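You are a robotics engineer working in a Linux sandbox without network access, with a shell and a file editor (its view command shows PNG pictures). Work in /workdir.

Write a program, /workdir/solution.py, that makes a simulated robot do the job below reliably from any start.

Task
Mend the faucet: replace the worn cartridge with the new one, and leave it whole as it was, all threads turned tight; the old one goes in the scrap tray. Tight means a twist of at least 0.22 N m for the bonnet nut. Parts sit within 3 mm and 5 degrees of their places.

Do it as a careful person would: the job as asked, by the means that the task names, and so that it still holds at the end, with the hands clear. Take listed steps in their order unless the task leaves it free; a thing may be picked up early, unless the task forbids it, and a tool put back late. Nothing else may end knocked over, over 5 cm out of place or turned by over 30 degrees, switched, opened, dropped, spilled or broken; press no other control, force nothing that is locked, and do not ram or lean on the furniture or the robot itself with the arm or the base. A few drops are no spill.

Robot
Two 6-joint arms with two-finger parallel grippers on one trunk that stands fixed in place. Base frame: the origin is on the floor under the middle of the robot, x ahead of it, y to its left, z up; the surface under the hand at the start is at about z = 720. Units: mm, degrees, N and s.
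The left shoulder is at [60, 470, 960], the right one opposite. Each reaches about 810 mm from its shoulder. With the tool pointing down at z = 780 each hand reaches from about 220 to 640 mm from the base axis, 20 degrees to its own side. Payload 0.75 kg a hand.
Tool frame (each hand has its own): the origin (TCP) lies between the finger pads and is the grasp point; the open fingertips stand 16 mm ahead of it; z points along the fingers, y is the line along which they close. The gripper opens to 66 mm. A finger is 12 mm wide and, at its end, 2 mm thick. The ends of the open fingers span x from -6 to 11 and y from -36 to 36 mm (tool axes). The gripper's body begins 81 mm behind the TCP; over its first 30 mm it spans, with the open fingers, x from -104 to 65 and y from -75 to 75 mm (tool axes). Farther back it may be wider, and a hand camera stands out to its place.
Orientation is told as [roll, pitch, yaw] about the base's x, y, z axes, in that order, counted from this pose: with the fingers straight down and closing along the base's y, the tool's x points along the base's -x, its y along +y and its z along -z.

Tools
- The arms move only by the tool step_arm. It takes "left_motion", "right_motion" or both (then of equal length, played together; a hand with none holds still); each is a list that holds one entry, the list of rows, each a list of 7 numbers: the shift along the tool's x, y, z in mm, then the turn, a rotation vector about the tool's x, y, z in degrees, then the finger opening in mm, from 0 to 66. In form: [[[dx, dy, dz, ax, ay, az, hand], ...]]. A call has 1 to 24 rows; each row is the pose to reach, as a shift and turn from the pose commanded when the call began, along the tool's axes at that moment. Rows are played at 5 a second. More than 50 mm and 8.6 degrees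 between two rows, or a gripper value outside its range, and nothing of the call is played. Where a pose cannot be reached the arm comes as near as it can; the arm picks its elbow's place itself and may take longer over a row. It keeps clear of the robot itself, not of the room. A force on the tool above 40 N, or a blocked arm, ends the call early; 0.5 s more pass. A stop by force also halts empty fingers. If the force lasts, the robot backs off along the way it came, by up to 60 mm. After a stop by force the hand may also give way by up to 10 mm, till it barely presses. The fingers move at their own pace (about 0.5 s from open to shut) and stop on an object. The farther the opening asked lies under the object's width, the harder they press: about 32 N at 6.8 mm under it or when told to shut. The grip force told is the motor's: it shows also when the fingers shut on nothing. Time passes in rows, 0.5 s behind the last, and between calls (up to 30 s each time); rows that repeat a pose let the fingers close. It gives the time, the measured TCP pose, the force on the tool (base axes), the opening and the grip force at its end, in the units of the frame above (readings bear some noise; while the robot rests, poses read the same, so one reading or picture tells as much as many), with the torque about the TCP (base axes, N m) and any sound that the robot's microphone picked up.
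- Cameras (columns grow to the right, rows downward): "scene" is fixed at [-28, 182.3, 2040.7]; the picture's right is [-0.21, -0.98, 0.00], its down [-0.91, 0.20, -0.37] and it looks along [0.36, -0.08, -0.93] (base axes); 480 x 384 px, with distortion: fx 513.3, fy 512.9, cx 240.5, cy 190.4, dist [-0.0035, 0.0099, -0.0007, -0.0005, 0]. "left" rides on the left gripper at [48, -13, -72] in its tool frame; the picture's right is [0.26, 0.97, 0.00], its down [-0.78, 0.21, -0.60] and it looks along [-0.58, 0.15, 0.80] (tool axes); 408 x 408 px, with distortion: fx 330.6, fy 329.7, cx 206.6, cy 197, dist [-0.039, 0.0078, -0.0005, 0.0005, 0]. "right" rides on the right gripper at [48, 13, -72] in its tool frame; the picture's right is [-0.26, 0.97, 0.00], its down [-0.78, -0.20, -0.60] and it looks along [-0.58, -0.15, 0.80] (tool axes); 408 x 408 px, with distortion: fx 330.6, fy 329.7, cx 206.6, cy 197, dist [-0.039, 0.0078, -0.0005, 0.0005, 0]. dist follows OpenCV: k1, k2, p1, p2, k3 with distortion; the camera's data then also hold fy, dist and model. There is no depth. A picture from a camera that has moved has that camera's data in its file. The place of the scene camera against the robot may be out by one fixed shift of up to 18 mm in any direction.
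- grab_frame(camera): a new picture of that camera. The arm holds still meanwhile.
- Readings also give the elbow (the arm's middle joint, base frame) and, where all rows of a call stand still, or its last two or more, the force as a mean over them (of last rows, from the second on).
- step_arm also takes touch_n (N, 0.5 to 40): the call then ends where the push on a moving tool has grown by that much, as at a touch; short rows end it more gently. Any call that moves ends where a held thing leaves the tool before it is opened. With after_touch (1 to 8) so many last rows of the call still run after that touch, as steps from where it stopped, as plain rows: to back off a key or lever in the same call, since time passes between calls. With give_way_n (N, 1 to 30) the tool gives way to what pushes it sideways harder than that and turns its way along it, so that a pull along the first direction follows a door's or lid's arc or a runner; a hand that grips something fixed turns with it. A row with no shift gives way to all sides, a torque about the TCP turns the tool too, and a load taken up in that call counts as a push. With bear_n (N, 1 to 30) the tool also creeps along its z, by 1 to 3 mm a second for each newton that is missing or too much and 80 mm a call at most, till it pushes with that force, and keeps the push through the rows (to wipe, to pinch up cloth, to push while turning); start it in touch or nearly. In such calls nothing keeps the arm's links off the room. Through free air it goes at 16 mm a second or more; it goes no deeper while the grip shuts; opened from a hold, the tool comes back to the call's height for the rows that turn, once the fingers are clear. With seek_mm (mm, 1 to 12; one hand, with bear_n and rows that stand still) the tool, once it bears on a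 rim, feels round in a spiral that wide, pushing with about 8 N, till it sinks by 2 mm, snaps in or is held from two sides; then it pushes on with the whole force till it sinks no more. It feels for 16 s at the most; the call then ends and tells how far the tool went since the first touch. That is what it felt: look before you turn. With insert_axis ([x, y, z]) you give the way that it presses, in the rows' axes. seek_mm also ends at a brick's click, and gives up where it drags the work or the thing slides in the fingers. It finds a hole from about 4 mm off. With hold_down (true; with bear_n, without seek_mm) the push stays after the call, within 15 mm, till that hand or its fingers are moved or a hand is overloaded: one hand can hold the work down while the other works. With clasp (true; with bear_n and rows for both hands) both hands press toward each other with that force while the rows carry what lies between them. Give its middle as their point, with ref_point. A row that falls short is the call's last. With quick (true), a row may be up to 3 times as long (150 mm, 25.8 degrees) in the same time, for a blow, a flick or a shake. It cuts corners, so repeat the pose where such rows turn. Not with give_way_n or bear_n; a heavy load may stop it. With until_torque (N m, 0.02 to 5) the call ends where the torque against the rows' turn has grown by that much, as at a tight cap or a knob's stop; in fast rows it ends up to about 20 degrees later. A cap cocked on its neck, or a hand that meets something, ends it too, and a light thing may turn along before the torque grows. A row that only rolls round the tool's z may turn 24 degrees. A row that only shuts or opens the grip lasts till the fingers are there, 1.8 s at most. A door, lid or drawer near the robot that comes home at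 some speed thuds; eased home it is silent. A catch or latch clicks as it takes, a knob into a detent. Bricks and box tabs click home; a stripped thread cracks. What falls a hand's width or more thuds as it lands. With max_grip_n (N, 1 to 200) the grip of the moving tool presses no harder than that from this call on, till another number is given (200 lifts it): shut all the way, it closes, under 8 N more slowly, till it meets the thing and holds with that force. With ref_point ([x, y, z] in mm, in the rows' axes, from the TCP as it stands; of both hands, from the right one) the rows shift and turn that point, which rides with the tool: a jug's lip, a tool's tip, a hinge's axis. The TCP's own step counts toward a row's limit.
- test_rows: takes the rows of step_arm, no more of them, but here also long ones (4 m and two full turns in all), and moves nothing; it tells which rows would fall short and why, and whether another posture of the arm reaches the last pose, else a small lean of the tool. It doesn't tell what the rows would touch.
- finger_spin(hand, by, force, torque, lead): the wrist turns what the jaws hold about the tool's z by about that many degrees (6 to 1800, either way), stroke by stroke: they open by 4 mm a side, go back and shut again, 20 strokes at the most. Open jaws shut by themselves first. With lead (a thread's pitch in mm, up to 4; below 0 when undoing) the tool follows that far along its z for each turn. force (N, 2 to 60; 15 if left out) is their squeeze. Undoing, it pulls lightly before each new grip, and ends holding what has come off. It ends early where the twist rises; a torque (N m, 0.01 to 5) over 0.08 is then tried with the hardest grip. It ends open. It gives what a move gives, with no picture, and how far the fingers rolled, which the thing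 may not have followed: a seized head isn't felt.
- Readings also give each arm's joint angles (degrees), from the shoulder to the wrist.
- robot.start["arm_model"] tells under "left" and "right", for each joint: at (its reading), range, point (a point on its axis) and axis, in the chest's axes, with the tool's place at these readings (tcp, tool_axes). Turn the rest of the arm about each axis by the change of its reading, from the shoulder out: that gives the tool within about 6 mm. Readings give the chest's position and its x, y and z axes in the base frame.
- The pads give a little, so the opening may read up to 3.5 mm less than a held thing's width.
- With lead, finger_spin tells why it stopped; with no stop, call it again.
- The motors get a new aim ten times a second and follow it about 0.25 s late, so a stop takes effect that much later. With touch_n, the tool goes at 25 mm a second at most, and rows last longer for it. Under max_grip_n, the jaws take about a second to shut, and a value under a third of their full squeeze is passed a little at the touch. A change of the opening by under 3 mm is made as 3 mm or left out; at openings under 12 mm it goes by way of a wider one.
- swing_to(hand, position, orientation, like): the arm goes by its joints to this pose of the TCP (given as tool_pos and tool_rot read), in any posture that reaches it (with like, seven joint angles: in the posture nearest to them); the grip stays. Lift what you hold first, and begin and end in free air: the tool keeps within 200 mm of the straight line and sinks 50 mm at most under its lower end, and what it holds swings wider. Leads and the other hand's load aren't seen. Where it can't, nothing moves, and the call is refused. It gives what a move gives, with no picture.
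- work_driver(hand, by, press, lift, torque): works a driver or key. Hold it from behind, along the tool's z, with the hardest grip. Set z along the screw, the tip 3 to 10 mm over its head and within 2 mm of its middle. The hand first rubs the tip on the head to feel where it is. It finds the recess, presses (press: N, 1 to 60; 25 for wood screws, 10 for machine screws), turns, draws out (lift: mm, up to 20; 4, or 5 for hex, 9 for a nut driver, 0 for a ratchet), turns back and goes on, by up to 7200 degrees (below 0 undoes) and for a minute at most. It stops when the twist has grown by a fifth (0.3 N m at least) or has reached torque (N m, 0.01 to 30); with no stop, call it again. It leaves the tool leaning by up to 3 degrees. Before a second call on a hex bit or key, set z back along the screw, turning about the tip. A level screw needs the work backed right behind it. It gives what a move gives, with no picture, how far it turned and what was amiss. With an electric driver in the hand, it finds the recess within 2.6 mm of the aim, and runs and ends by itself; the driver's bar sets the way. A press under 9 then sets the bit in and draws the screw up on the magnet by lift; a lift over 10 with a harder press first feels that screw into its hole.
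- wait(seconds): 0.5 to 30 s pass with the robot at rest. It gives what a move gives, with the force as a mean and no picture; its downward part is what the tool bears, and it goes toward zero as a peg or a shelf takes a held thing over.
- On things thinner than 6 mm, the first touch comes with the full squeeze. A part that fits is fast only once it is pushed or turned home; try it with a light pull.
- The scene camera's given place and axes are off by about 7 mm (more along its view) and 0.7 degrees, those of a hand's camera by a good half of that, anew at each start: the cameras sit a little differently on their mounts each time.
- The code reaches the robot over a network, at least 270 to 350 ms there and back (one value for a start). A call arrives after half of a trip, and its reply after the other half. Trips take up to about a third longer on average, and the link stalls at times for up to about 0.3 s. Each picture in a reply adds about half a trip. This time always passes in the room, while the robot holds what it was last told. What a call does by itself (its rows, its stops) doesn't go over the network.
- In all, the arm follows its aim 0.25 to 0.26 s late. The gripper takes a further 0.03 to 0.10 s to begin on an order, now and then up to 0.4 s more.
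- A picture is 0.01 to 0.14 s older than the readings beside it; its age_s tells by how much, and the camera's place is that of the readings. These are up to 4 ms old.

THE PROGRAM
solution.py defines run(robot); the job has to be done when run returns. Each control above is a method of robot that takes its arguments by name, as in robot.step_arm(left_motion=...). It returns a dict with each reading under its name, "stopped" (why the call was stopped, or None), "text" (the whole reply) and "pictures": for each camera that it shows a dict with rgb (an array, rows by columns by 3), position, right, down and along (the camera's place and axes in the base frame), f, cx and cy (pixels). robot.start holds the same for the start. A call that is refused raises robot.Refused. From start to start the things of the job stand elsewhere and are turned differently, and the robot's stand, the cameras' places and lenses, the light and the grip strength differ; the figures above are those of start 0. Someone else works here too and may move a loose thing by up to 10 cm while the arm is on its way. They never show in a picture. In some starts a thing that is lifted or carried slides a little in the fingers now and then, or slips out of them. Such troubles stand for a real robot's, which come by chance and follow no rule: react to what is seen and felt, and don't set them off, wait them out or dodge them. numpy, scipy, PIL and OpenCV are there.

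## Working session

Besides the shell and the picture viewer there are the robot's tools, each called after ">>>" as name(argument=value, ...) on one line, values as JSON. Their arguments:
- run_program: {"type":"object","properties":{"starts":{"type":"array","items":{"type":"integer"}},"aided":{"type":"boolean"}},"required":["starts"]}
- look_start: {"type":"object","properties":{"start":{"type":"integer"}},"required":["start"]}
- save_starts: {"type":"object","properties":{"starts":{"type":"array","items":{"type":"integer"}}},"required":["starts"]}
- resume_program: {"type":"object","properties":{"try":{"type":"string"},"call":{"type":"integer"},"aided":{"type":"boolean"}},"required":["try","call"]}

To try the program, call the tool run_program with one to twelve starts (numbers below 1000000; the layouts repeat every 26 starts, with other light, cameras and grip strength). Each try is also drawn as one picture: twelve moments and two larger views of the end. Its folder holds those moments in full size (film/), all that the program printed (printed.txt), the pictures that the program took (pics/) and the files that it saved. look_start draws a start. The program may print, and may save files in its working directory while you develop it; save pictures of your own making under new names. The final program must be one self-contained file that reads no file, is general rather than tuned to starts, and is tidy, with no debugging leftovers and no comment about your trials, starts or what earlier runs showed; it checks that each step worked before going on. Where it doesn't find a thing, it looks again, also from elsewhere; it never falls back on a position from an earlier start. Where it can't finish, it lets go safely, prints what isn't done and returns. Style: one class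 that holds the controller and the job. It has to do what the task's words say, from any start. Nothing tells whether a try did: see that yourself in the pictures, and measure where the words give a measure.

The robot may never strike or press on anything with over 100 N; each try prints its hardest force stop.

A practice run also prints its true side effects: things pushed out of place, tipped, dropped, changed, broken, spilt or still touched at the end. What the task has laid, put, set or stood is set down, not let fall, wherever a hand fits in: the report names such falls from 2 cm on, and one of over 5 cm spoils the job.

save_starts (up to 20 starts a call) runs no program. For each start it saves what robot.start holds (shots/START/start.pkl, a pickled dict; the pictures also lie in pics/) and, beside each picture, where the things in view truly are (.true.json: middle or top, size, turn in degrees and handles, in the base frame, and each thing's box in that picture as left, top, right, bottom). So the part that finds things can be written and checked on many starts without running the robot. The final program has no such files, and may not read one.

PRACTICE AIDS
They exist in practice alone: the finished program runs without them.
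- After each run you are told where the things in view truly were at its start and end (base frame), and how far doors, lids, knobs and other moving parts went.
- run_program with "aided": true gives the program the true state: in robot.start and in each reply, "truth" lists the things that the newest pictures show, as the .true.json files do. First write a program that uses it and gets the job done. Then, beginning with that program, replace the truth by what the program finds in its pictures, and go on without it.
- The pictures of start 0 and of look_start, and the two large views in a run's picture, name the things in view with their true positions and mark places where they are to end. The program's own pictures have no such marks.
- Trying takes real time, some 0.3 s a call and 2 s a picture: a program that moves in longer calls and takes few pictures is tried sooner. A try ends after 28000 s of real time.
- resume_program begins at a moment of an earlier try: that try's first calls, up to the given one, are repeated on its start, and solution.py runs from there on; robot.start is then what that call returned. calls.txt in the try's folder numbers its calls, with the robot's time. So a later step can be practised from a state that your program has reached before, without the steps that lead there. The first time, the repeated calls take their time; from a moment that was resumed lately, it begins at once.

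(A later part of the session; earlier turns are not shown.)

```bash
cd /workdir; cat src/p1.py
```

```text
"""Mend a faucet: strip it, scrap the worn cartridge, fit the new one and build it up again.

Units are mm, degrees and N. Poses are 4 x 4 matrices. A part's frame has its origin in the
middle of its underside, z up, and x toward its key or handle.
"""
import itertools
from contextlib import suppress
from types import SimpleNamespace

import cv2
import numpy as np
from scipy.optimize import least_squares
from scipy.spatial.distance import cdist
from scipy.spatial.transform import Rotation

TABLE = 720.0
HANDS = ("left", "right")
JOINTS = [0, 1, 3, 4, 5, 6]
UP = np.array([0.0, 0.0, 1.0])
FINGERS_DOWN = np.diag([-1.0, 1.0, -1.0, 1.0])
ALONE = np.eye(4)
STIFFNESS = np.array([1.6, 1.75, 2.2, 0.3, 0.6, 0.23])  # of the joints, N m a degree
WRIST = 200.0  # from the wrist's centre to the TCP
REACH = 596.0  # from the shoulder to the wrist's centre
OPEN = 66.0
SLAB = 38.6  # height of the slab that the faucet stands on
RIM = 129.0  # height of the faucet's threaded rim over the table
TIGHT = 0.48  # twist that the nut is turned to, N m, of which the wrist's friction takes a tenth
# How far an arm may be off: joint zeros, shift and tilt of its foot, shift and turn of its camera.
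ARM_ERROR = np.array([1.5, 1.2, 1.2, 3, 3, 2, 3, 3, 3, .3, .3, .1, 4, 4, 5, .4, .4, .4])


# ---------------------------------------------------------------- poses

def pose(shift=(0, 0, 0), turn=(0, 0, 0)):
    matrix = np.eye(4)
    matrix[:3, :3] = cv2.Rodrigues(np.radians(np.asarray(turn, float)))[0]
    matrix[:3, 3] = shift
    return matrix


def from_axes(place, axes):
    return pose(place, Rotation.from_matrix(np.array(axes, float).T).as_rotvec(degrees=True))


def upright(place, yaw=0.0):
    return pose(place, (0, 0, yaw))


def tipping(direction, onto):
    """The shortest turn that takes one direction onto another."""
    return pose(turn=Rotation.align_vectors([onto], [direction])[0].as_rotvec(degrees=True))


def inverse(matrix):
    return np.linalg.inv(matrix)


def carry(matrix, points):
    return np.asarray(points, float) @ matrix[:3, :3].T + matrix[:3, 3]


def raised(matrix, height):
    return pose((0, 0, height)) @ matrix


def rotvec(matrix):
    return Rotation.from_matrix(matrix[:3, :3]).as_rotvec(degrees=True)


def nudged(matrix, step):
    """The pose shifted and turned along its own axes."""
    return matrix @ pose(step[:3], step[3:])


def between(first, second):
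    """The step that takes the first pose to the second, along the first one's axes."""
    step = inverse(first) @ second
    return np.r_[step[:3, 3], rotvec(step)]


def gap_to(first, second):
    """The shift and turn from the first pose to the second, along the base's axes."""
    return np.r_[second[:3, 3] - first[:3, 3], rotvec(second @ inverse(first))]


def yaw_of(matrix):
    return np.degrees(np.arctan2(matrix[1, 0] - matrix[0, 1], matrix[0, 0] + matrix[1, 1]))


def bearing(direction):
    return np.degrees(np.arctan2(direction[1], direction[0]))


def tilt_of(matrix):
    return np.degrees(np.arccos(np.clip(matrix[2, 2], -1, 1)))


def wrapped(angle):
    return (angle + 180) % 360 - 180


def norm(vector, axis=None):
    return np.linalg.norm(vector, axis=axis)


# ---------------------------------------------------------------- shapes

def rectangle(x0, x1, y0, y1):
    return [(x0, y0), (x1, y0), (x1, y1), (x0, y1)]


def sides(corners):
    return list(zip(corners, corners[1:] + corners[:1]))


def circle(radius, z):
    angles = np.radians(np.arange(0, 360, 15))
    return np.c_[radius * np.cos(angles), radius * np.sin(angles), z + 0 * angles]


def turned(corners, angle):
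    return [tuple(carry(upright((0, 0, 0), angle), (x, y, 0))[:2]) for x, y in corners]


# wall: (radius, z) up the outside. holes: (radius, bottom, top). rings: edges (radius, z, x, y).
# under: (radius, z) of more rings, which show when it is seen from the side or from below. lines: more edges.
# blocks: (corners, bottom, top, rise along x, which edges show: top, bottom, vertical).
# berth: how much more room the arms give it.
CARTRIDGE = dict(
    wall=[(17.5, 0), (17.5, 34.5), (12, 34.6), (12, 49.5)],
    under=[(17.5, 0), (17.5, 6), (12, 34.6)],
    rings=[(17.5, 3, 0, 0), (17.5, 34.5, 0, 0), (12, 49.5, 0, 0)],
    blocks=[(rectangle(-5, 5, -5, 5), 49.5, 75.9, 0, "tbv"), (rectangle(16, 20.4, -2.3, 2.3), 1, 32.5, 0, "tv")])
SHAPES = dict(
    faucet=dict(
        wall=[(36, SLAB), (36, 42), (28.4, 47), (28.4, 120), (22.9, 120.1), (22.9, 129)],
        holes=[(18.3, 95.4, 130)],
        rings=[(36, SLAB, 0, 0), (28.4, 120, 0, 0), (22.9, 129, 0, 0), (18.3, 126.6, 0, 0),
               (3.2, 95.4, -3.8, 7), (3.2, 95.4, -3.8, -7)],
        blocks=[(rectangle(-59.3, 59.3, -84.6, 84.6), 14, SLAB, 0, "t"),
                (rectangle(-80, 80, 45, 80), 0, 14, 0, ""), (rectangle(-80, 80, -80, -45), 0, 14, 0, ""),
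                (turned(rectangle(20, 160, -11, 11), -68), 75, 118, 0, "")]),
    lever=dict(
        wall=[(21.8, 0), (21.8, 21.4), (16.9, 28.8)],
        rings=[(21.8, 0, 0, 0), (21.8, 21.4, 0, 0), (16.9, 28.8, 0, 0), (2.9, 28.8, 0, 5), (2.9, 28.8, 0, -5)],
        under=[],
        lines=[((*a, 0), (*b, 0)) for a, b in sides(rectangle(-5.5, 5.5, -5.5, 5.5))],
        blocks=[([(15, -11), (82, -7.2), (82, 7.2), (15, 11)], 14.8, 20.3, 0.19, "t")]),
    dome=dict(
        wall=[(28.4, 0), (28.4, 25), (24.4, 30), (13.3, 32)],
        holes=[(13.3, -1, 33), (26.5, -1, 28)],
        under=[(26.5, 0), (13.3, 29)],
        rings=[(28.4, 0, 0, 0), (28.4, 25, 0, 0), (24.4, 30, 0, 0), (13.3, 32, 0, 0)]),
    nut=dict(
        wall=[(25.5, 0), (25.5, 11.4)],
        holes=[(12.4, -1, 23), (23.4, -1, 8)],
        under=[(23.4, 0), (12.4, 8)],
        rings=[(25.5, 0, 0, 0), (25.5, 11.4, 0, 0), (12.4, 22.4, 0, 0)],
        blocks=[([turned([(20.8, 0)], a)[0] for a in range(0, 360, 60)], 11, 22.4, 0, "t")]),
    worn=CARTRIDGE,
    new=CARTRIDGE,
    tray=dict(
        blocks=[(rectangle(-65, 65, 45, 50), 0, 28, 0, "t"), (rectangle(-65, 65, -50, -45), 0, 28, 0, "t"),
                (rectangle(60, 65, -50, 50), 0, 28, 0, "t"), (rectangle(-65, -60, -50, 50), 0, 28, 0, "t")]),
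    leaflet=dict(blocks=[(rectangle(0, 302, -210, 210), -260, 0, 0, "")], berth=18),
    wall=dict(blocks=[(rectangle(-900, -540, -2000, 2000), -200, 2000, 0, "")], berth=30),
    table=dict(blocks=[(rectangle(-2000, 2000, -2000, 2000), -200, 0, 0, "")], berth=-4),
    trunk=dict(blocks=[(rectangle(-250, 185, -590, 590), 790, 840, 0, "")], berth=10))

WORKTOP = dict(blocks=[(rectangle(-420, 230, -650, 650), -9, 200, 0, "")])  # where a lost part is looked for
PERCH = dict(wall=[(55, RIM), (55, RIM + 65)])  # where a lost part may lie on top of the faucet

ANY_TURN = sorted(range(-160, 181, 20), key=abs)
UPRIGHT, LYING, OVERTURNED = (0, 0, 1), (1, 0, 0), (0, 0, -1)
# seat: height of its underside on the faucet. entry: how far above the seat it first meets its fit.
# vague: how little its own turn is known. top: height and opening at which the fingertips can press it home.
# grips: for each of its directions that can be up when it rests, the ways to take it:
# (place of the TCP, width that the jaws close on, turns of the hand with the best first).
CARTRIDGE_PART = dict(seat=94.5, entry=34.5, vague=25, top=(49.5, 16), grips={
    UPRIGHT: [((0, 0, 69), 12, (0, 90, -90, 180))],
    LYING: [((3.5, 0, 62), 12, (180,)), ((3.5, 0, 18), 36.5, (0, 180))]})
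PARTS = dict(
    lever=dict(seat=153.0, entry=17.5, vague=8, top=(28.8, 0), grips={
        UPRIGHT: [((0, 0, 21), 43.6, (0, 25, -25, 180, 155, -155, 35, -35, 145, -145))],
        (0.08, 0, -0.997): [((0, 0, -1), 43.6, ANY_TURN)],
        (-0.16, 0.987, 0): [((56, 8.5, 28.2), 6, (0,)), ((-1, 7, 7), 43.6, (90, -90))],
        (-0.16, -0.987, 0): [((56, -8.5, 28.2), 6, (0,)), ((-1, -7, 7), 43.6, (90, -90))]}),
    dome=dict(seat=120.0, entry=12.5, vague=0.01, top=(31.3, 34), grips={
        UPRIGHT: [((0, 0, 25), 56.8, ANY_TURN)],
        OVERTURNED: [((0, 0, 4), 56.8, ANY_TURN)],
        LYING: [((8, 0, 13), 56.8, (0, 180)), ((20, 0, 16), 32, (90, -90))]}),
    nut=dict(seat=121.0, entry=11.0, vague=17, grips={
        UPRIGHT: [((0, 0, 21), 51, ANY_TURN)],
        OVERTURNED: [((0, 0, -2), 51, ANY_TURN)],
        LYING: [((8, 0, 6), 51, (0, 180)), ((20, 0, 11), 22.4, (90, -90))]}),
    worn=CARTRIDGE_PART,
    new=CARTRIDGE_PART)
NUT_GRIP, NUT_WIDTH, _ = PARTS["nut"]["grips"][UPRIGHT][0]
NAMES = dict(lever="lever", dome="dome", nut="bonnet nut", worn="worn cartridge", new="new cartridge", tray="scrap tray")
STEPS = (("lever", "table"), ("dome", "table"), ("nut", "table"), ("worn", "tray"),
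         ("new", "faucet"), ("nut", "faucet"), ("dome", "faucet"), ("lever", "faucet"))
ROUND = ("dome", "nut")
SNAPPING = ("dome", "lever")
CARTRIDGES = ("worn", "new")


def finger_shape(width):
    """The edges of the two fingers that the hand's camera sees, in the tool frame."""
    lines = []
    for side in (-1, 1):
        flip = np.array([1, side, 1])
        inner = width / 2 + 0.05
        lines += [(flip * (8.6, inner + 3.1, 13), flip * (12.6, inner + 11.8, -7)),
                  (flip * (7.0, inner, 16), flip * (-0.8, inner, 16)),
                  (flip * (-2.8, inner + 0.3, 13), flip * (-19.6, inner + 5.0, -34))]
    return dict(lines=lines)


def outline(shape, eye):
    """Points on a shape's edges and contours as seen from the eye, with the edges' directions."""
    points, along = [], []
    lines = list(shape.get("lines", []))
    low = eye[2] < 0.4 * norm(eye)
    for radius, z, x, y in shape.get("rings", []) + [(*ring, 0, 0) for ring in shape.get("under", []) if low]:
        t = np.linspace(0, 2 * np.pi, max(16, int(2.5 * radius)), endpoint=False)
        points.append(np.c_[x + radius * np.cos(t), y + radius * np.sin(t), z + 0 * t])
        along.append(np.c_[-np.sin(t), np.cos(t), 0 * t])
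    wall = shape.get("wall", [])
    for (r0, z0), (r1, z1) in zip(wall, wall[1:]):
        if z1 - z0 > 9 and r0 == r1:
            spread = np.arccos(min(1, r0 / (np.hypot(*eye[:2]) + 1e-6)))
            for t in np.arctan2(eye[1], eye[0]) + np.array([-spread, spread]):
                lines.append([(r0 * np.cos(t), r0 * np.sin(t), z) for z in (z0, z1)])
    for corners, bottom, top, rise, shown in shape.get("blocks", []):
        for a, b in sides(corners):
            for kind, ends in (("t", ((a, top), (b, top))), ("b", ((a, bottom), (b, bottom))),
                               ("v", ((a, bottom), (a, top)))):
                if kind in shown or (low and kind == "b" and "under" in shape):
                    lines.append([(x, y, z + rise * x) for (x, y), z in ends])
    for a, b in np.array(lines, float):
        count = max(2, int(0.7 * norm(b - a) ** 0.8))
        points.append(a + np.linspace(0, 1, count + 2)[1:-1, None] * (b - a))
        along.append(np.tile((b - a) / norm(b - a), (count, 1)))
    return np.vstack(points), np.vstack(along)


def inside(shape, points, skin=0.3):
    x, y, z = np.moveaxis(points, -1, 0)
    radius = np.hypot(x, y)
    solid = np.zeros(x.shape, bool)
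    if "wall" in shape:
        r, h = np.array(shape["wall"], float).T
        solid = (z > h[0] + skin) & (z < h[-1] - skin) & (radius < np.interp(z + skin, h, r) - skin)
    for corners, bottom, top, rise, _ in shape.get("blocks", []):
        block = (z - rise * x > bottom + skin) & (z - rise * x < top - skin)
        for (xa, ya), (xb, yb) in sides(corners):
            block &= (xb - xa) * (y - ya) - (yb - ya) * (x - xa) > skin * np.hypot(xb - xa, yb - ya)
        solid |= block
    for size, bottom, top in shape.get("holes", []):
        solid &= (radius > size + skin) | (z < bottom - skin) | (z > top + skin)
    return solid


def hidden(points, eye, solids):
    """Which points one of the solids (shape, pose) hides from the eye."""
    toward = (eye - points) / norm(eye - points, 1)[:, None]
    rays = points[:, None] + np.r_[1:12:1.5, 13:40:3, 40:190:6][None, :, None] * toward[:, None]
    covered = np.zeros(len(points), bool)
    for shape, place in solids:
        covered |= inside(shape, carry(inverse(place), rays)).any(1)
    return covered


# ---------------------------------------------------------------- pictures

def camera_pose(picture):
    return from_axes(picture["position"], [picture[key] for key in ("right", "down", "along")])


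def make_view(picture, camera):
    """A picture made ready for measuring: its edge strengths and its colours with the cast taken out."""
    rgb = cv2.GaussianBlur(np.float32(picture["rgb"]), (0, 0), 0.8)
    gx, gy = (cv2.Scharr(rgb, -1, *order, scale=1 / 32) for order in ((1, 0), (0, 1)))
    lit = rgb[rgb.min(2) > 0.5 * np.percentile(rgb.min(2), 80)]
    return dict(
        camera=camera,
        focus=np.array([picture["f"], picture.get("fy", picture["f"])]),
        centre=np.array([picture["cx"], picture["cy"]]),
        dist=np.array(picture.get("dist", np.zeros(5)), float),
        colour=rgb / np.float32(np.median(lit, 0)),
        tensor=np.dstack([(gx * gx - gy * gy).mean(2), 2 * (gx * gy).mean(2)]),
        grain=max(2.5, 2.2 * float(np.median(np.sqrt((gx * gx + gy * gy).mean(2))))),
        free=np.pad(np.ones(np.array(rgb.shape[:2]) - 6, np.float32), 3))


def project(view, points):
    local = carry(inverse(view["camera"]), points)
    x, y = np.moveaxis(np.clip(local[..., :2] / np.maximum(local[..., 2:], 1), -1.5, 1.5), -1, 0)
    k1, k2, p1, p2, k3 = view["dist"]
    r = x * x + y * y
    scale = 1 + r * (k1 + r * (k2 + r * k3))
    bent = np.stack([x * scale + 2 * p1 * x * y + p2 * (r + 2 * x * x),
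                     y * scale + p1 * (r + 2 * y * y) + 2 * p2 * x * y], -1)
    return bent * view["focus"] + view["centre"]


def sight_line(view, pixel):
    flat = np.array([[(pixel - view["centre"]) / view["focus"]]])
    return view["camera"][:3, :3] @ np.r_[cv2.undistortPoints(flat, np.eye(3), view["dist"]).ravel(), 1]


def on_level(view, pixel, z):
    """Where the line of sight through a pixel meets the height z."""
    eye, line = view["camera"][:3, 3], sight_line(view, pixel)
    return eye + line * (z - eye[2]) / min(line[2], -1e-3)


def sample(image, pixels):
    flat = np.float32(pixels).reshape(-1, 2)
    rows = np.pad(flat, ((0, -len(flat) % 1024 or 1024), (0, 0))).reshape(-1, 1024, 2)
    values = cv2.remap(image, rows, None, cv2.INTER_LINEAR).reshape(-1, *image.shape[2:])
    return values[:len(flat)].reshape(*pixels.shape[:-1], *image.shape[2:])


def across(tensor, normal):
    """The strength of edges that have this normal."""
    nx, ny = np.moveaxis(normal, -1, 0)
    return np.sqrt(np.maximum(tensor[..., 0] * (nx * nx - ny * ny) + tensor[..., 1] * 2 * nx * ny, 0))


def drawn(view, place, points, along):
    """Where edge points fall in the picture, and the edges' normals there."""
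    pixels = project(view, carry(place, points))
    tangent = project(view, carry(place, points + 0.2 * along)) - pixels
    return pixels, tangent[:, ::-1] * (1, -1) / (norm(tangent, 1)[:, None] + 1e-9)


def seen_edges(view, group, place, blockers):
< truncated lines 340-464 >
...hose red and blue dots would lie at the height z."""
    reds, blues = (blobs(tints(view)[name] * view["free"] > 0.22, 6)[:25] for name in ("red", "blue"))
    found = []
    for (red, red_area), (blue, blue_area) in itertools.product(reds, blues):
        a, b = on_level(view, red, z), on_level(view, blue, z)
        size = 2 * np.sqrt(red_area / np.pi) / (norm(red - blue) + 1e-6)
        misfit = abs(np.log(norm(b - a) / 10 + 1e-6)) + abs(np.log(red_area / blue_area)) / 3 + abs(size - 0.58)
        if misfit < 0.7:
            found.append((misfit, upright((a + b) / 2 - 28.8 * UP, bearing(b - a) - 90)))
    return [place for _, place in sorted(found, key=lambda item: item[0])]


PLAN_CELL = 4.0
PLAN = np.stack(np.indices((190, 300, 1)), -1)[:, :, 0] * PLAN_CELL + (150, -600, 0)  # the middles of a plan's cells


def plan_of(view, image, z):
    """An image of the view laid out on the level z, with x down the rows and y along them."""
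    return sample(np.float32(image), project(view, PLAN + z * UP))


def match_patches(plan, patches, yaws, count=1, apart=120):
    """Where on a plan a pattern of weighted rectangles (x0, x1, y0, y1, weight) answers best."""
    half = int(max(np.hypot(max(map(abs, p[:2])), max(map(abs, p[2:4]))) for p in patches) / PLAN_CELL) + 1
    cells = np.dstack([*(np.indices((2 * half + 1,) * 2) - half) * PLAN_CELL, np.zeros((2 * half + 1,) * 2)])
    answers = []
    for yaw in yaws:
        x, y, _ = np.moveaxis(carry(upright((0, 0, 0), -yaw), cells), -1, 0)
        masks = [((x >= x0) & (x <= x1) & (y >= y0) & (y <= y1), weight) for x0, x1, y0, y1, weight in patches]
        kernel = sum(mask * weight / mask.sum() for mask, weight in masks)
        answers.append(cv2.filter2D(np.float32(plan), -1, np.float32(kernel)))
    best, turn, found = np.max(answers, 0), np.argmax(answers, 0), []
    for _ in range(count):
        cell = np.unravel_index(best.argmax(), best.shape)
        found.append((float(best[cell]), upright(PLAN[cell] + TABLE * UP, yaws[turn[cell]])))
        cv2.circle(best, (int(cell[1]), int(cell[0])), int(apart / PLAN_CELL), -1, -1)
    return found


def framed(half_x, half_y, rim, weight):
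    """A rectangle that counts for a place, in a frame that counts against it."""
    x, y = half_x + rim, half_y + rim
    return [(-half_x, half_x, -half_y, half_y, 1), (half_x + 6, x, -y, y, -weight / 4), (-x, -half_x - 6, -y, y, -weight / 4),
            (-x, x, half_y + 6, y, -weight / 4), (-x, x, -y, -half_y - 6, -weight / 4)]


def faucet_guesses(view):
    """(strength, place) where the faucet may stand: on a slab thick with dark specks, with plain table round it."""
    colour = plan_of(view, view["colour"], TABLE + 39)
    grey = cv2.GaussianBlur(np.log(colour.max(2) + 0.3), (0, 0), 1.2)
    xx, yy, xy = (cv2.Sobel(grey, -1, *order) for order in ((2, 0), (0, 2), (1, 1)))
    specks = np.clip((xx + yy) / 2 - np.hypot((xx - yy) / 2, xy), 0.02, 0.12) * 100
    plain = (np.ptp(colour, axis=2) < 0.15) & (cv2.erode(plan_of(view, view["free"], TABLE + 39), np.ones((7, 7))) > 0.9)
    return match_patches(np.where(plain, specks, 2), framed(62, 85, 70, 1), range(0, 180, 15), 3)


def grid(xs, ys):
    return np.array([(x, y, 0) for x in xs for y in ys], float)


def leaflet_guess(view, about, reach, turns):
    """(score, pose) of the leaflet, a white sheet that leans back, with its foot within some reach of a level pose."""
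    white = cv2.morphologyEx(view["colour"].min(2), cv2.MORPH_CLOSE, np.ones((3, 3))) + 0.01
    front = project(view, carry(about, grid(-reach[0] - np.arange(10, 200, 25), range(-250, 251, 25))))
    table = sample(white, front)[sample(view["free"], front) > 0.9]
    if len(table) < 5:
        return 0, None
    paper = np.tanh(np.log(white / np.median(table)) / 0.25).clip(0)
    rim = ([(0, y, 1, 0) for y in range(-200, 201, 25)]
           + [(x, 210 * side, 0, -side) for x in range(20, 200, 25) for side in (-1, 1)])
    step, best = reach[0] / 15, (0, None)
    pairs = np.array([[(x + k * step * dx, y + k * step * dy, 0) for x, y, dx, dy in rim] for k in (1.25, -1.25)])
    shifts = grid(*(np.arange(-way, way + 1, step) for way in reach))
    feet = carry(about, shifts)
    for turn in np.linspace(-turns, turns, 25):
        lean = upright((0, 0, 0), yaw_of(about) + turn) @ pose(turn=(0, -61.3, 0))
        pixels = project(view, carry(lean, pairs)[:, None] + feet[:, None])
        inner, outer = sample(paper, pixels)
        scores = ((inner - outer) * sample(view["free"], pixels).min(0)).mean(1) - 0.002 * norm(shifts, 1) / step
        best = max(best, (float(scores.max()), pose(feet[scores.argmax()]) @ lean), key=lambda guess: guess[0])
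    return best


def tray_guess(view, expected=None):
    """(share of it that is seen, pose) of the red tray. What the view leaves open is taken from an expected pose."""
    red = plan_of(view, np.sign(tints(view)["red"] - 0.25) * view["free"], TABLE + 26)
    if expected is not None:
        red += 0.1 * (abs(carry(inverse(expected), PLAN)[..., :2]) < (65, 50)).all(2)
    return match_patches(red, [(-65, 65, -50, 50, 1)], range(0, 180, 3))[0]


def tinted_spots(view, tint, z):
    """(strength, place) of the patches of a tint that have about the size of a part, the strongest first."""
    plan = plan_of(view, tints(view)[tint].clip(0, 0.6), z)
    return match_patches(plan, framed(14, 14, 40, 1), [0], 4)


def changed_spots(view, earlier):
    """Spots on the table where something of a part's size has come or gone since an earlier view."""
    change = abs(np.log((view["colour"] + 0.1) / (earlier["colour"] + 0.1))).max(2)
    plan = plan_of(view, change.clip(0.12, 0.5) - 0.12, TABLE + 18)
    found = match_patches(plan, framed(18, 18, 40, 0.3), [0], 20, 55)
    return [place[:3, 3] for strength, place in found if strength > 0.035]


def tint_share(view, tint, points, solids=()):
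    """The share of these points, as far as the view shows them, that have a tint; None if it shows too few."""
    pixels = project(view, points)
    shown = (sample(view["free"], pixels) > 0.9) & ~hidden(points, view["camera"][:3, 3], solids)
    return float(np.mean(sample(np.float32(tints(view)[tint]), pixels)[shown] > 0.2)) if shown.sum() > 3 else None


def keyed(view, place, blockers):
    """Of the four turns that a cartridge's square stem allows, the one that its red rib bears out."""
    rib = [(20.4, y, z) for y in (-1, 1) for z in range(6, 33, 5)] + [(x, y, 32.5) for x in (18.5, 19.5) for y in (-1, 0, 1)]
    places = [place @ pose(turn=turn * UP) for turn in (0, 90, 180, 270)]
    shares = [tint_share(view, "red", carry(place, rib), [(CARTRIDGE, place), *blockers]) for place in places]
    return places[np.argmax([0.3 if share is None else share for share in shares])]


def looks_right(view, name, place, blockers):
    """Whether a part at this pose has the colours that it should have. The lever's dots tell which way it points."""
    tint, radius, z = dict(new=("blue", 15, 34.5), worn=("blue", 15, 34.5), nut=("yellow", 16, 22.4),
                           dome=("yellow", 19, 31), lever=("yellow", 12, 29))[name]
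    share = tint_share(view, tint, carry(place, circle(radius, z)))
    right = share is None or (share > 0.4) == (name in ("new", "nut"))
    eye = carry(inverse(place), view["camera"][:3, 3]) - z * UP
    if name == "lever" and eye[2] > 0.4 * norm(eye):
        dots = [tint_share(view, tint, carry(place, circle(1.3, 28.8) + (0, y, 0)), blockers) for tint, y in (("red", -5), ("blue", 5))]
        right &= all(share is None or share > 0.3 for share in dots)
    return right


def plausible(views, name, place, blockers):
    return all(looks_right(view, name, place, blockers) for view in views) and not sunk_in(name, place, blockers)


def find_part(view, name, expected, spread, window, blockers):
    """The fit of a thing near its expected pose, or None."""
    group = [(SHAPES[name], ALONE)]
    fit = locate(view, group, expected, np.array(spread, float), window, 40, blockers)
    if name in CARTRIDGES and tilt_of(expected) < 1:
        place = keyed(view, fit["pose"], blockers)
        fit = refine(view, group, place, place, np.array(spread, float), blockers)
    return fit if fit["support"] > 0.45 and fit["shown"] > 0.3 and plausible([view], name, fit["pose"], blockers) else None


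def standing_guesses(view, name, around, blockers):
    """Poses at which a thing may stand on the table about a place, the likeliest first."""
    if name == "lever":
        return lever_dots(view, TABLE + 28.8)[:3]
    found = []
    for x, y in itertools.product(range(-160, 161, 40), repeat=2):
        spot = np.array([around[0] + x, around[1] + y, TABLE])
        distance = norm(spot - view["camera"][:3, 3])
        if sample(view["free"], project(view, spot + [[0, 0, 25]]))[0] > 0.5:
            found += search(view, [(SHAPES[name], ALONE)], upright(spot), np.array([0, 0, 0, 0, 0, PARTS[name]["vague"]]),
                            int(24 * view["focus"][0] / distance), 6, blockers)[:1]
    found = [(score, place) for score, place in found if plausible([view], name, place, blockers)]
    return [upright((*place[:2, 3], TABLE), yaw_of(place)) for _, place in sorted(found, key=lambda item: -item[0])[:4]]


def sunk_in(name, place, solids, depth=4):
    """Whether a part at this pose would be deep in one of the solids."""
    points = body_of(name, place)
    return any(inside(shape, carry(inverse(at), points), depth).mean() > 0.02 for shape, at in solids)


def body_of(name, place):
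    """Points all over a part at a pose."""
    return carry(place, outline(SHAPES[name], -UP)[0])


def middle_of(name, place):
    points = body_of(name, ALONE)
    return carry(place, (points.min(0) + points.max(0)) / 2)


def attitude(name, place):
    """Of the directions that can be up when a part rests, the one that is most nearly so at a pose."""
    return max(PARTS[name]["grips"], key=lambda up: place[2, :3] @ up)


def resting(name, up):
    """A part at rest on the level with one of its directions up, its middle over the origin."""
    place = tipping(up, UP)
    return pose(-np.r_[middle_of(name, place)[:2], body_of(name, place)[:, 2].min()]) @ place


def settled(name, place):
    """A pose as seen, rid of what is only noise: a slight lean, and the roll of a round thing on its side."""
    if tilt_of(place) < 9:
        return upright(place[:3, 3], yaw_of(place))
    if name != "lever":
        place = place @ pose(turn=bearing(place[2]) * UP)
    up, middle = place[:3, :3] @ attitude(name, place), middle_of(name, place)
    return pose(middle) @ tipping(up, UP) @ pose(-middle) @ place if up[2] > 0.985 else place


def turned_like(name, place, other):
    """A part's pose with the turn about its own axis taken from another pose, where that turn doesn't matter."""
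    free = name in ROUND or (name in CARTRIDGES and tilt_of(other) > 1)
    return place @ pose(turn=free * yaw_of(inverse(place) @ other) * UP)


def lying_poses(name, spot):
    """For each way up, flat or leaning on something, the poses at which a part may lie about a spot."""
    leaning = [carry(upright((0, 0, 0), toward) @ pose(turn=(0, lean, 0)), UP)
               for lean in (30, 60, 120, 150) for toward in range(0, 360, 90 if name == "lever" else 360)]
    return [[upright(spot, yaw) @ resting(name, up) for yaw in range(0, 90 if abs(up[2]) == 1 and name != "lever" else 360, 15)]
            for up in [*PARTS[name]["grips"], *leaning]]


def perched_poses(name, seat):
    """For each degree of lean, the poses at which a part may have come to rest on top of the faucet."""
    if name in CARTRIDGES:
        rim = seat[:3, 3] + (RIM - PARTS[name]["seat"]) * UP
        leaning = [[upright(rim - depth * UP, yaw) @ resting(name, (np.sin(lean), 0, np.cos(lean)))
                    for depth in (0, 12) for yaw in range(0, 360, 15)] for lean in np.radians((20, 45, 70, 90))]
    else:
        leaning = [[raised(seat, height + lean / 4) @ pose(turn=carry(upright((0, 0, 0), toward), (0, lean, 0)))
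                    for height in np.linspace(0, PARTS[name]["entry"] + 12, 4) for toward in range(0, 360, 45)] for lean in (20, 40)]
    return [[raised(seat, height) for height in np.linspace(0, PARTS[name]["entry"] + 12, 5)]] + leaning


def likeliest(view, name, families, blockers):
    """The poses that fit best when slid over the picture, two of each family at the most."""
    guesses, spread = [], np.array([0, 0, 2, 4, 4, 4 if name == "lever" else 15])
    for family in families:
        window = min(90, int(45 * view["focus"][0] / norm((family[0] - view["camera"])[:3, 3])))
        found = [best for place in family
                 for best in search(view, [(SHAPES[name], ALONE)], place, spread, window, 10, blockers)[:1]]
        found = sorted(found, key=lambda item: -item[0])[:6]
        guesses += [item for item in found if not sunk_in(name, item[1], blockers, 9)][:2]
    return [place for _, place in sorted(guesses, key=lambda item: -item[0])[:12]]


def borne_out(views, name, guess, levels, blockers):
    """(score, pose): how well all the views agree on a part near a guess, resting on one of the levels if any are given."""
    spread, fits = np.array([4, 4, 4, 6, 6, 4 if name == "lever" else 20]), []
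    for view in views:
        fits.append(locate(view, [(SHAPES[name], ALONE)], fits[0]["pose"] if fits else guess, spread, 10, 24, blockers))
    place, foot = fits[0]["pose"], body_of(name, fits[0]["pose"])[:, 2].min()
    doubt = min((abs(foot - level) for level in levels), default=0)
    doubt += norm(middle_of(name, place) - middle_of(name, fits[-1]["pose"]))
    score = np.mean([min(fit["support"], 1.4 * fit["least"]) * min(1, 0.5 + fit["shown"]) for fit in fits]) - 0.01 * max(0, doubt - 6)
    score -= 0.08 * (place[2, :3] @ attitude(name, place) < 0.97)
    return score * plausible(views, name, place, blockers), place


def headroom(name):
    """How far above its seat a part is clear of the faucet and its stem."""
    return PARTS[name]["entry"] + 12.5 if name in CARTRIDGES else max(30, 182 - PARTS[name]["seat"])


def grasps(name, up, exact, variant):
    """(pose of the tool in a part's frame, width) with one of its directions up; variant 0 has the best first.

    Exact work takes only those from straight above.
    """
    tilts = (0,) if exact else (0, 10, -10, 18, -18, 26, -26, 36, -36, 48, -48)
    shifts = [(0, 0)]
    if name in CARTRIDGES and not exact:
        shifts += [(9, 0), (9, 7), (9, -7)] if up == UPRIGHT else [(6.5, lean) for lean in (20, -20, 38, -38)]
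    return [(pose(point) @ tipping(UP, up) @ upright((lift - 10) * UP, turn) @ pose(turn=(lean, 0, 0))
             @ pose(turn=(0, tilt, 0)) @ pose(10 * UP, (180, 0, 0)), width)
            for (lift, lean), tilt, (point, width, turns) in itertools.product(shifts, tilts, PARTS[name]["grips"][up])
            for turn in np.roll(turns, -variant * (len(turns) // 4))]
```

```bash
cd /workdir; sed -n 338,466p src/p1.py
```

```text
def seen_edges(view, group, place, blockers):
    """The edge points of a rigid group of (shape, pose) that nothing solid hides, in the group's frame."""
    eye = carry(inverse(place), view["camera"][:3, 3])
    edges = [(local, *outline(shape, carry(inverse(local), eye))) for shape, local in group]
    points = np.vstack([carry(local, p) for local, p, _ in edges])
    along = np.vstack([t @ local[:3, :3].T for local, _, t in edges])
    shown = ~hidden(points, eye, group + [(shape, inverse(place) @ at) for shape, at in blockers])
    return points[shown], along[shown]


def nearest_edges(view, pixels, normals, reach):
    """For each point: how far along its normal the likeliest edge lies, and how clear that edge is."""
    steps = np.arange(-reach - 1, reach + 1.1, 0.5)
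    scan = pixels[:, None] + steps[None, :, None] * normals[:, None]
    sideways = normals[:, None, ::-1] * (1, -1)
    profile = sum(across(sample(view["tensor"], scan + k * sideways), normals[:, None]) for k in (-1.2, 0, 1.2)) / 3
    profile = (profile[:, :-2] + 2 * profile[:, 1:-1] + profile[:, 2:]) / 4
    before, peak, after, steps = profile[:, :-2], profile[:, 1:-1], profile[:, 2:], steps[2:-2]
    clear = peak ** 2 / (peak ** 2 + view["grain"] ** 2) * ((peak >= before) & (peak > after))
    best = np.arange(len(pixels)), (clear * np.exp(-(steps / reach) ** 2)).argmax(1)
    bend = np.minimum(before[best] - 2 * peak[best] + after[best], -1e-6)
    return steps[best[1]] + np.clip(0.25 * (before[best] - after[best]) / bend, -0.5, 0.5), clear[best]


def refine(view, group, start, expected, spread, blockers=()):
    """Pull a pose onto the picture's edges.

    Gives the pose, its covariance, the share of edges that is shown, the share of those that is found (support),
    and the latter for the direction in which it is least.
    """
    place, prior = start, np.diag(1 / np.square(spread))
    for reach, renew in ((6, True), (4, False), (3, True), (2, False), (2, False)):
        if renew:
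            points, along = seen_edges(view, group, place, blockers)
            free = sample(view["free"], project(view, carry(place, points))) > 0.9
            if free.sum() < 20:
                return dict(pose=start, cov=inverse(prior), shown=0.0, support=0.0, least=0.0)
            points, along = points[free], along[free]
        pixels, normals = drawn(view, place, points, along)
        offsets, clear = nearest_edges(view, pixels, normals, reach)
        slopes = np.array([((project(view, carry(nudged(place, step), points)) - pixels) * normals).sum(1) * 100
                           for step in np.eye(6) / 100]).T
        step, pull = np.zeros(6), prior @ between(place, expected)
        for softness in (0.5, 0.5, 0.3, 0.3, 0.3):
            misfit = offsets - slopes @ step
            weights = clear / (1 + (misfit / (softness * reach)) ** 2) ** 2
            information = slopes.T @ (slopes * weights[:, None]) + prior
            step = np.linalg.solve(information, slopes.T @ (weights * offsets) + pull)
        place = nudged(place, step)
    found, facing = clear * (abs(misfit) < 1), (normals @ circle(1, 0)[:, :2].T) ** 2 + 1e-6
    return dict(pose=place, cov=inverse(information), shown=free.mean(), support=found.mean(),
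                least=(found @ facing / facing.sum(0)).min())


def edge_maps(view, margin=120):
    """For twelve directions: how much an edge near each pixel stands out from its surroundings."""
    if "maps" not in view:
        maps = []
        for angle in np.radians(np.arange(0, 180, 15)):
            strength = np.float32(across(view["tensor"], np.array([np.cos(angle), np.sin(angle)]))) ** 2
            clear = cv2.dilate(strength / (strength + 2 * view["grain"] ** 2), np.ones((2, 2)), anchor=(0, 0))
            contrast = cv2.GaussianBlur(clear, (0, 0), 1) - cv2.GaussianBlur(clear, (0, 0), 7)
            maps.append(np.pad(contrast * view["free"], margin))
        view["maps"] = np.array(maps)
    return view["maps"], margin


def search(view, group, expected, spread, window, tries, blockers=()):
    """Slide the outlines of poses near the expected one over the picture. Gives (score, pose), best first."""
    points, along = seen_edges(view, group, expected, blockers)
    if len(points) < 20:
        return []
    thin = max(1, len(points) // 160)
    points, along = points[::thin], along[::thin]
    maps, margin = edge_maps(view)
    patches = np.lib.stride_tricks.sliding_window_view(maps, (2 * window + 1,) * 2, (1, 2))
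    steps = np.random.default_rng(0).uniform(-1.8, 1.8, (tries, 6)) * spread
    steps[0] = 0
    middle, results = points.mean(0), []
    anchor = carry(expected, middle)
    for step in steps:
        place = nudged(expected, step)
        depth = anchor - view["camera"][:3, 3]
        depth /= norm(depth)
        centre = anchor + depth * (depth @ (place[:3, 3] - expected[:3, 3]))
        place[:3, 3] += centre - carry(place, middle)
        pixels, normals = drawn(view, place, points, along)
        u, v = np.clip(np.int32(np.round(pixels)) + margin - window, 0, np.array(patches.shape[2:0:-1]) - 1).T
        bins = np.int32(np.round(np.degrees(np.arctan2(normals[:, 1], normals[:, 0])) / 15)) % 12
        votes = patches[bins, v, u].mean(0)
        dv, du = np.unravel_index(votes.argmax(), votes.shape)
        results.append((float(votes.max()), place, centre, np.array([du, dv]) - window))
    best = []
    for score, place, centre, shift in sorted(results, key=lambda result: -result[0])[:4]:
        pixel = project(view, centre)
        distance = carry(inverse(view["camera"]), centre)[2]
        best.append((score, pose((sight_line(view, pixel + shift) - sight_line(view, pixel)) * distance) @ place))
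    return best


def locate(view, group, expected, spread, window, tries, blockers=()):
    """The pose near the expected one that the picture's edges bear out best."""
    starts = [expected] + [place for _, place in search(view, group, expected, spread, window, tries, blockers)]
    fits = [refine(view, group, start, expected, spread, blockers) for start in starts]
    return max(fits, key=lambda fit: fit["support"] * min(1, 0.5 + fit["shown"]))


def tints(view):
    """How red, blue and yellow each pixel is."""
    if "tints" not in view:
        r, g, b = np.moveaxis(view["colour"], -1, 0)
        level = view["colour"].max(2) + 0.15
        view["tints"] = dict(red=(r - g - np.maximum(g - b, 0)) / level, blue=(b - r) / level,
                             yellow=(np.minimum(r, 1.3 * g) - b) / level)
    return view["tints"]


def blobs(mask, least):
    """(pixel, area) of a mask's patches, the largest first."""
    count, _, stats, centres = cv2.connectedComponentsWithStats(np.uint8(mask))
    found = [(centres[i], stats[i, 4]) for i in range(1, count) if stats[i, 4] >= least]
    return sorted(found, key=lambda blob: -blob[1])


def lever_dots(view, z):
    """Poses of a lever whose red and blue dots would lie at the height z."""
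    reds, blues = (blobs(tints(view)[name] * view["free"] > 0.22, 6)[:25] for name in ("red", "blue"))
    found = []
```

```bash
cd /workdir; cat src/p2.py src/p3.py | head -330
```

```text
def mask(view, pixels):
    """Leave what lies between these pixels out of what is measured in a view."""
    if len(pixels):
        covered = cv2.fillConvexPoly(np.zeros(view["free"].shape, np.uint8), cv2.convexHull(np.int32(pixels)), 1)
        view["free"] *= 1 - cv2.dilate(covered, np.ones((7, 7)))


def mask_edges(view, solids):
    """Leave the edges of things that are known to be there out of what is measured in a view."""
    anchor = solids[0][1]
    group = [(shape, inverse(anchor) @ place) for shape, place in solids]
    fit = refine(view, group, anchor, anchor, np.array([2, 2, 2, 0.5, 0.5, 0.5]))
    if fit["support"] > 0.3:
        points, along = seen_edges(view, group, fit["pose"], ())
        strokes = project(view, carry(fit["pose"], np.stack([points - 2 * along, points + 2 * along], 1)))
        cv2.polylines(view["free"], list(np.int32(np.round(strokes))), False, 0, 3)


def mask_fingers(view, tool, width):
    for front, tip, back in project(view, carry(tool, finger_shape(width)["lines"])).reshape(2, 3, 2, 2):
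        mask(view, [*(a + 700 * (b - a) / norm(b - a) for a, b in (front, back)), front[0], *tip, back[0]])


# ---------------------------------------------------------------- arms

def read_tool(reply, hand):
    turn = Rotation.from_euler("xyz", reply[hand + "_tool_rot"], degrees=True).as_rotvec(degrees=True)
    return pose(reply[hand + "_tool_pos"], turn) @ FINGERS_DOWN


def make_arm(start, hand):
    """An arm's build and state.

    q: its joints as read. aim: the pose its motors aim at. trim: how far the joints have lately
    fallen short. error: how its true build differs from the told one. hold: the held part's pose in the tool frame.
    gripped: the width at which the jaws took it.
    """
    model, chest = start["arm_model"][hand], from_axes(start["chest position"], start["chest axes"])
    axes = np.array(model["axis"])[JOINTS] @ chest[:3, :3].T
    points, zero = carry(chest, model["point"])[JOINTS], np.array(model["at"])[JOINTS]
    tool = read_tool(start, hand)
    return SimpleNamespace(
        hand=hand, axes=axes / norm(axes, 1)[:, None], points=points, shoulder=points[1], zero=zero,
        limits=np.array(model["range"])[JOINTS].T, home=chest @ from_axes(model["tcp"], model["tool_axes"]),
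        mount=inverse(tool) @ camera_pose(start["pictures"][hand]), error=np.zeros(18), sightings=[],
        q=zero, aim=tool, anchored=False, trim=np.zeros(6), opening=OPEN, width=OPEN,
        held=None, hold=None, gripped=0.0)


def chain(arm, q):
    """The tool's pose as the motors tell it, its Jacobian (for degrees), and a point on each joint's axis."""
    frame, axes, points = np.eye(4), [], []
    for axis, point, angle in zip(arm.axes, arm.points, q - arm.zero):
        axes.append(frame[:3, :3] @ axis)
        points.append(frame[:3, :3] @ point + frame[:3, 3])
        turn = pose(turn=axis * angle)
        turn[:3, 3] = point - turn[:3, :3] @ point
        frame = frame @ turn
    tool = frame @ arm.home
    return tool, np.vstack([np.radians(np.cross(axes, tool[:3, 3] - points).T), np.transpose(axes)]), points


def joint_step(arm, q, target, weights, damping):
    """The change of the joints that takes the told pose toward a target, each joint held back by its damping."""
    tool, jacobian, _ = chain(arm, q)
    scale = np.asarray(weights, float)[:, None]
    slopes = np.vstack([jacobian * scale, np.eye(6) * damping])
    return np.linalg.lstsq(slopes, np.r_[gap_to(tool, target) * weights, np.zeros(6)])[0]


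def fused(arm, q, tool):
    """The joints that fit both their own readings and the reading of the tool's pose."""
    return q + joint_step(arm, q, tool, (4, 4, 4, 20, 20, 20), 28)


def solve(arm, target, q):
    """The joints near q at which the motors tell this pose."""
    for _ in range(30):
        step = joint_step(arm, q, target, np.ones(6), 0.01)
        q = q + step * min(1, 20 / (abs(step).max() + 1e-9))
        if abs(step).max() < 0.01:
            break
    return q


def foot(arm, error):
    return pose(arm.shoulder + error[6:9], error[9:12]) @ pose(-arm.shoulder)


def true_tool(arm, q=None, error=None):
    q, error = arm.q if q is None else q, arm.error if error is None else error
    return foot(arm, error) @ chain(arm, q + error[:6])[0]


def stretch(arm, tool):
    return norm(carry(tool, (0, 0, -WRIST)) - carry(foot(arm, arm.error), arm.shoulder))


def joints_for(arm, tool, near=None):
    """The joints that truly bring the tool to this pose, elbow up, or None where it is out of reach."""
    if not 190 < stretch(arm, tool) < REACH + (0 if near is None else 6):
        return None
    target, fresh = inverse(foot(arm, arm.error)) @ tool, near is None
    if fresh:
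        near = np.array([0.0, 25, 70, 0, 85, 0])
        a, b = (carry(p, (0, 0, -WRIST)) - arm.shoulder for p in (chain(arm, near)[0], target))
        near[0] = arm.axes[0, 2] * np.degrees(np.arctan2(a[0] * b[1] - a[1] * b[0], a[:2] @ b[:2]))
        last, jacobian, _ = chain(arm, near)
        near[5] = yaw_of(inverse(last) @ target) * np.sign(jacobian[3:, 5] @ last[:3, 2])
    q = solve(arm, target, near) - arm.error[:6]
    if fresh:
        q[5] = wrapped(q[5])
    room = np.minimum(q - arm.limits[0], arm.limits[1] - q)
    fine = room.min() > (7 if fresh else 0) and q[4] > 12 and norm(between(true_tool(arm, q), tool)) < 0.1
    return q if fine else None


def slack(arm, q, sense):
    """How far the aim must lie from the joints to move each one down (-1) or up (1), or to hold it still (0)."""
    out = norm((carry(chain(arm, q)[0], (0, 0, -WRIST)) - arm.shoulder)[:2]) / 500
    sag = np.array([0, -1.55 * out, -0.33, 0, 0, 0])
    friction = np.array([0.18, 0.45 + 0.75 * out, 0.42, 0.17, 0.22, 0.2])
    return sag + sense * friction + arm.trim


def leading(arm, q, force):
    """The aim that takes the joints to q against a force from below, and whether the motors allow all of that lead."""
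    tool, jacobian, _ = chain(arm, arm.q)
    for share in np.linspace(1, 0, 30):
        aim = q - np.degrees(jacobian[2]) * share * force / 1000 / STIFFNESS
        aim += slack(arm, q, np.clip((aim - arm.q) / 0.15, -1, 1))
        lead = between(tool, chain(arm, aim)[0])
        if norm(lead[:3]) < 80 and norm(lead[3:]) < 9.3:
            break
    return aim, share == 1


def eased(count):
    return (1 - np.cos(np.pi * np.arange(1, count + 1) / count)) / 2


def hand_points(hand, width):
    """Points on the fingers, the gripper's body, the camera and the wrist, in the tool frame."""
    fingers = [(x, side * y, z) for side in (-1, 1) for z in (16, 5, -10, -25, -40, -60)
               for x in (-2 - 0.36 * (16 - z), 3, 8 + 0.2 * (16 - z)) for y in (width / 2, width / 2 + 2 + 0.44 * (16 - z))]
    body = [(x, y, z) for x in np.linspace(-104, 65, 10) for y in np.linspace(-75, 75, 9) for z in (-81, -111)]
    camera = [(48 + x, (-13 if hand == "left" else 13) + y, z)
              for x in (-15, 5, 25) for y in (-22, 0, 22) for z in (-60, -85)]
    wrist = [(x, y, z) for x in (-50, 0, 50) for y in (-50, 0, 50) for z in (-140, -170, -200)]
    return np.array(fingers + body + camera + wrist, float)


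def hand_sweep(hand, tool, width):
    """Points on a hand at a pose, both open and shut to a width."""
    return carry(tool, np.vstack([hand_points(hand, OPEN), hand_points(hand, width)[:72]]))


def over_floor(hand, tool, width, floor):
    """Whether the fingers keep above a height, and the rest of the hand well above it."""
    points = hand_points(hand, width)
    return (carry(tool, points)[:, 2] - 12 * (points[:, 2] < -50)).min() >= floor


def arm_points(arm, q, extra):
    """Points on an arm from its elbow to the extra ones, which are given in the tool frame."""
    tool, elbow = true_tool(arm, q), chain(arm, q)[2][2]
    forearm = elbow + np.linspace(0, 1, 8)[:, None] * (carry(tool, (0, 0, -WRIST)) - elbow)
    return np.vstack([carry(tool, extra), forearm - 40 * UP])


def tipped(arm, tool, pivot, angle):
    """The tool's pose swung about a point, its wrist toward the arm's shoulder."""
    outward = np.r_[(pivot - arm.shoulder)[:2], 0]
    return pose(pivot, np.cross(outward / norm(outward), UP) * angle) @ pose(-pivot) @ tool


def lifted_joints(arm, q, height):
    """The joints with the tool raised to a height, and drawn in as far as the arm's length demands."""
    tool = true_tool(arm, q)
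    if tool[2, 3] >= height:
        return q
    tool[2, 3] = height
    while stretch(arm, tool) > REACH - 5:
        inward = (arm.shoulder - carry(tool, (0, 0, -WRIST)))[:2]
        tool[:2, 3] += 6 * inward / norm(inward)
    return joints_for(arm, tool, q)


def backed_joints(arm, q, way):
    """The joints with a leaning tool drawn back on the level, out from under what it has reached under."""
    tool = true_tool(arm, q)
    return joints_for(arm, pose(-way * tool[:3, 2] * (1, 1, 0)) @ tool, q) if way else q


def paced(arm, start, end, pace=1.0):
    """A smooth path from one set of joint angles to another, in rows that the robot takes."""
    step = between(chain(arm, start)[0], chain(arm, end)[0])
    length = max(norm(step[:3]) / 28, norm(step[3:]) / 5.2, abs(end - start).max() / 5.2) / pace
    stops = np.linspace(start, end, int(length / 17) + 2)
    count = max(2, int(length / (len(stops) - 1)) + 1)
    return [[a + (b - a) * t for t in eased(count)] for a, b in zip(stops, stops[1:])]


def sighting(view, fit, q):
    """What a calibration needs of a fit: the joints (None for the fingers), the pose as the camera saw it, its weight."""
    cov = 4 * fit["cov"] + np.diag(np.square([0.3, 0.3, 0.3, 0.1, 0.1, 0.1]))
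    return q, inverse(view["camera"]) @ fit["pose"], inverse(np.linalg.cholesky(cov))


class FaucetRepair:
    """Drives the two arms, keeps track of where the things are, and does the job."""

    def __init__(self, robot):
        self.robot = robot
        self.arms = [make_arm(robot.start, hand) for hand in HANDS]
        self.main = self.arms[0]
        self.places = dict(table=pose(TABLE * UP), trunk=ALONE)
        self.fitted = ["worn", "nut", "dome", "lever"]
        self.lost = {}
        self.first_scene = None
        self.snaps = 0
        self.variant = 0

    # ------------------------------------------------------------ motors

    def read(self, arm, reply):
        arm.q = fused(arm, np.array(reply[arm.hand + "_joint angles"], float)[JOINTS], read_tool(reply, arm.hand))
        arm.width = reply[arm.hand + "_width"]
        arm.push, arm.twist = reply[arm.hand + "_ft_force"][2], reply[arm.hand + "_moment"][2]

    def send(self, arm, rows, **options):
        """Play rows of steps from the present aim. Tells whether they ran to their end."""
        motion = [[[*map(float, row), float(arm.opening)] for row in rows]]
        reply = self.robot.step_arm(**{arm.hand + "_motion": motion}, **options)
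        self.read(arm, reply)
        self.snaps += "heard: snap" in reply["text"]
        whole = not reply["stopped"] and "out of reach" not in reply["text"]
        arm.aim = nudged(arm.aim, rows[-1]) if whole else read_tool(reply, arm.hand)
        arm.anchored &= whole
        if arm.held and arm.width < 0.45 * arm.gripped:
            self.lose(arm)
        return whole

    def lose(self, arm):
        name, arm.held = arm.held, None
        if name not in self.fitted:
            self.mislay(name, true_tool(arm))
        raise RuntimeError("the %s has slipped out of the fingers" % NAMES[name])

    def mislay(self, name, last):
        """Note that a part has to be searched for, and where it was last."""
        self.lost[name] = last[:3, 3]
        self.places.pop(name, None)
        if name in self.fitted:
            self.fitted.remove(name)

    def aim_at(self, arm, path):
        """Give the motors these joint angles to aim at, one a row, with more rows where a step is too long."""
        aims = [arm.aim]
        for q in path:
            last = aims[-1]
            step = between(last, chain(arm, q)[0])
            count = int(max(norm(step[:3]) / 48, norm(step[3:]) / 8.4)) + 1
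            aims += [nudged(last, step * k / count) for k in range(1, count + 1)]
        return all(self.send(arm, [between(arm.aim, aim) for aim in aims[k:k + 24]]) for k in range(1, len(aims), 24))

    def anchor(self, arm):
        """Make sure of what the motors aim at, which is unknown at first and after a stop."""
        if not arm.anchored:
            arm.trim = np.zeros(6)
            q = arm.q + slack(arm, arm.q, 0)
            aim = chain(arm, q)[0]
            turn = Rotation.from_matrix((aim @ FINGERS_DOWN)[:3, :3]).as_euler("xyz", degrees=True)
            reply = self.robot.swing_to(hand=arm.hand, position=aim[:3, 3].tolist(), orientation=turn.tolist(),
                                        like=np.insert(q, 2, 0).tolist())
            self.read(arm, reply)
            arm.aim, arm.anchored = aim, True

    def relax(self, arm):
        """Take all push or pull off the tool. The robot may have eased it off unasked, so the aim is set anew."""
        arm.anchored = False
        self.anchor(arm)

    def follow(self, arm, path):
        """Move the joints along a path, leading each by its slack, and tell whether they come to rest at its end."""
        self.anchor(arm)
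        sense, aims = np.zeros(6), []
        for before, q in zip([arm.q] + path, path):
            sense = np.clip(sense + (q - before) / 0.04, -1, 1)
            aims.append(q + slack(arm, q, sense))
        self.aim_at(arm, aims + aims[-1:] * 2 + [path[-1] + slack(arm, path[-1], 0)])
        gap = gap_to(true_tool(arm), true_tool(arm, path[-1]))
        arm.anchored &= norm(gap[:3]) < 20 and norm(gap[3:]) < 3.5
        return arm.anchored

    def settle(self, arm, tool, within):
        """Nudge the joints in free air till the tool is about that near to a pose, by the wrist if that will do."""
        weights = np.array([1, 1, 0.5, 1, 1, 1]) / within
        for _ in range(6):
            if abs(gap_to(true_tool(arm), tool) * weights).max() < 1:
                return
            for still in ([0, 1, 2], [1, 2], [2], []):
                damping = np.where(np.isin(range(6), still), 1e3, 0.1)
                target = chain(arm, arm.q)[0] @ inverse(true_tool(arm)) @ tool
                goal = arm.q + joint_step(arm, arm.q, target, weights * (2, 2, 1, 1, 1, 1), damping)
                if abs(gap_to(true_tool(arm, goal), tool) * weights).max() < 0.7:
                    break
            moved = abs(goal - arm.q) > 0.04
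            self.follow(arm, [goal])
            arm.trim += 0.5 * moved * np.clip(goal - arm.q, -0.5, 0.5)

    def glide(self, arm, tool):
        """Move the tool along a straight line to a pose."""
        start = true_tool(arm)
        step = between(start, tool)
        path = [arm.q]
        for t in eased(int(max(norm(step[:3]) / 12, norm(step[3:]) / 4)) + 2):
            path.append(joints_for(arm, nudged(start, step * t), path[-1]))
            if path[-1] is None:
                raise RuntimeError("a straight move runs out of reach")
        return self.follow(arm, path[1:])

    def bear(self, arm, tool, most):
        """Work straight down to a pose, pushing harder while something resists. Gives the way that is left."""
        force, stalls, left, snaps = 0.0, 0, true_tool(arm)[2, 3] - tool[2, 3], self.snaps
        for _ in range(60):
            q = joints_for(arm, raised(tool, max(left - 4, 0)), arm.q)
            if q is None or left < 1 or stalls > 1 + most / 12 or self.snaps > snaps:
```

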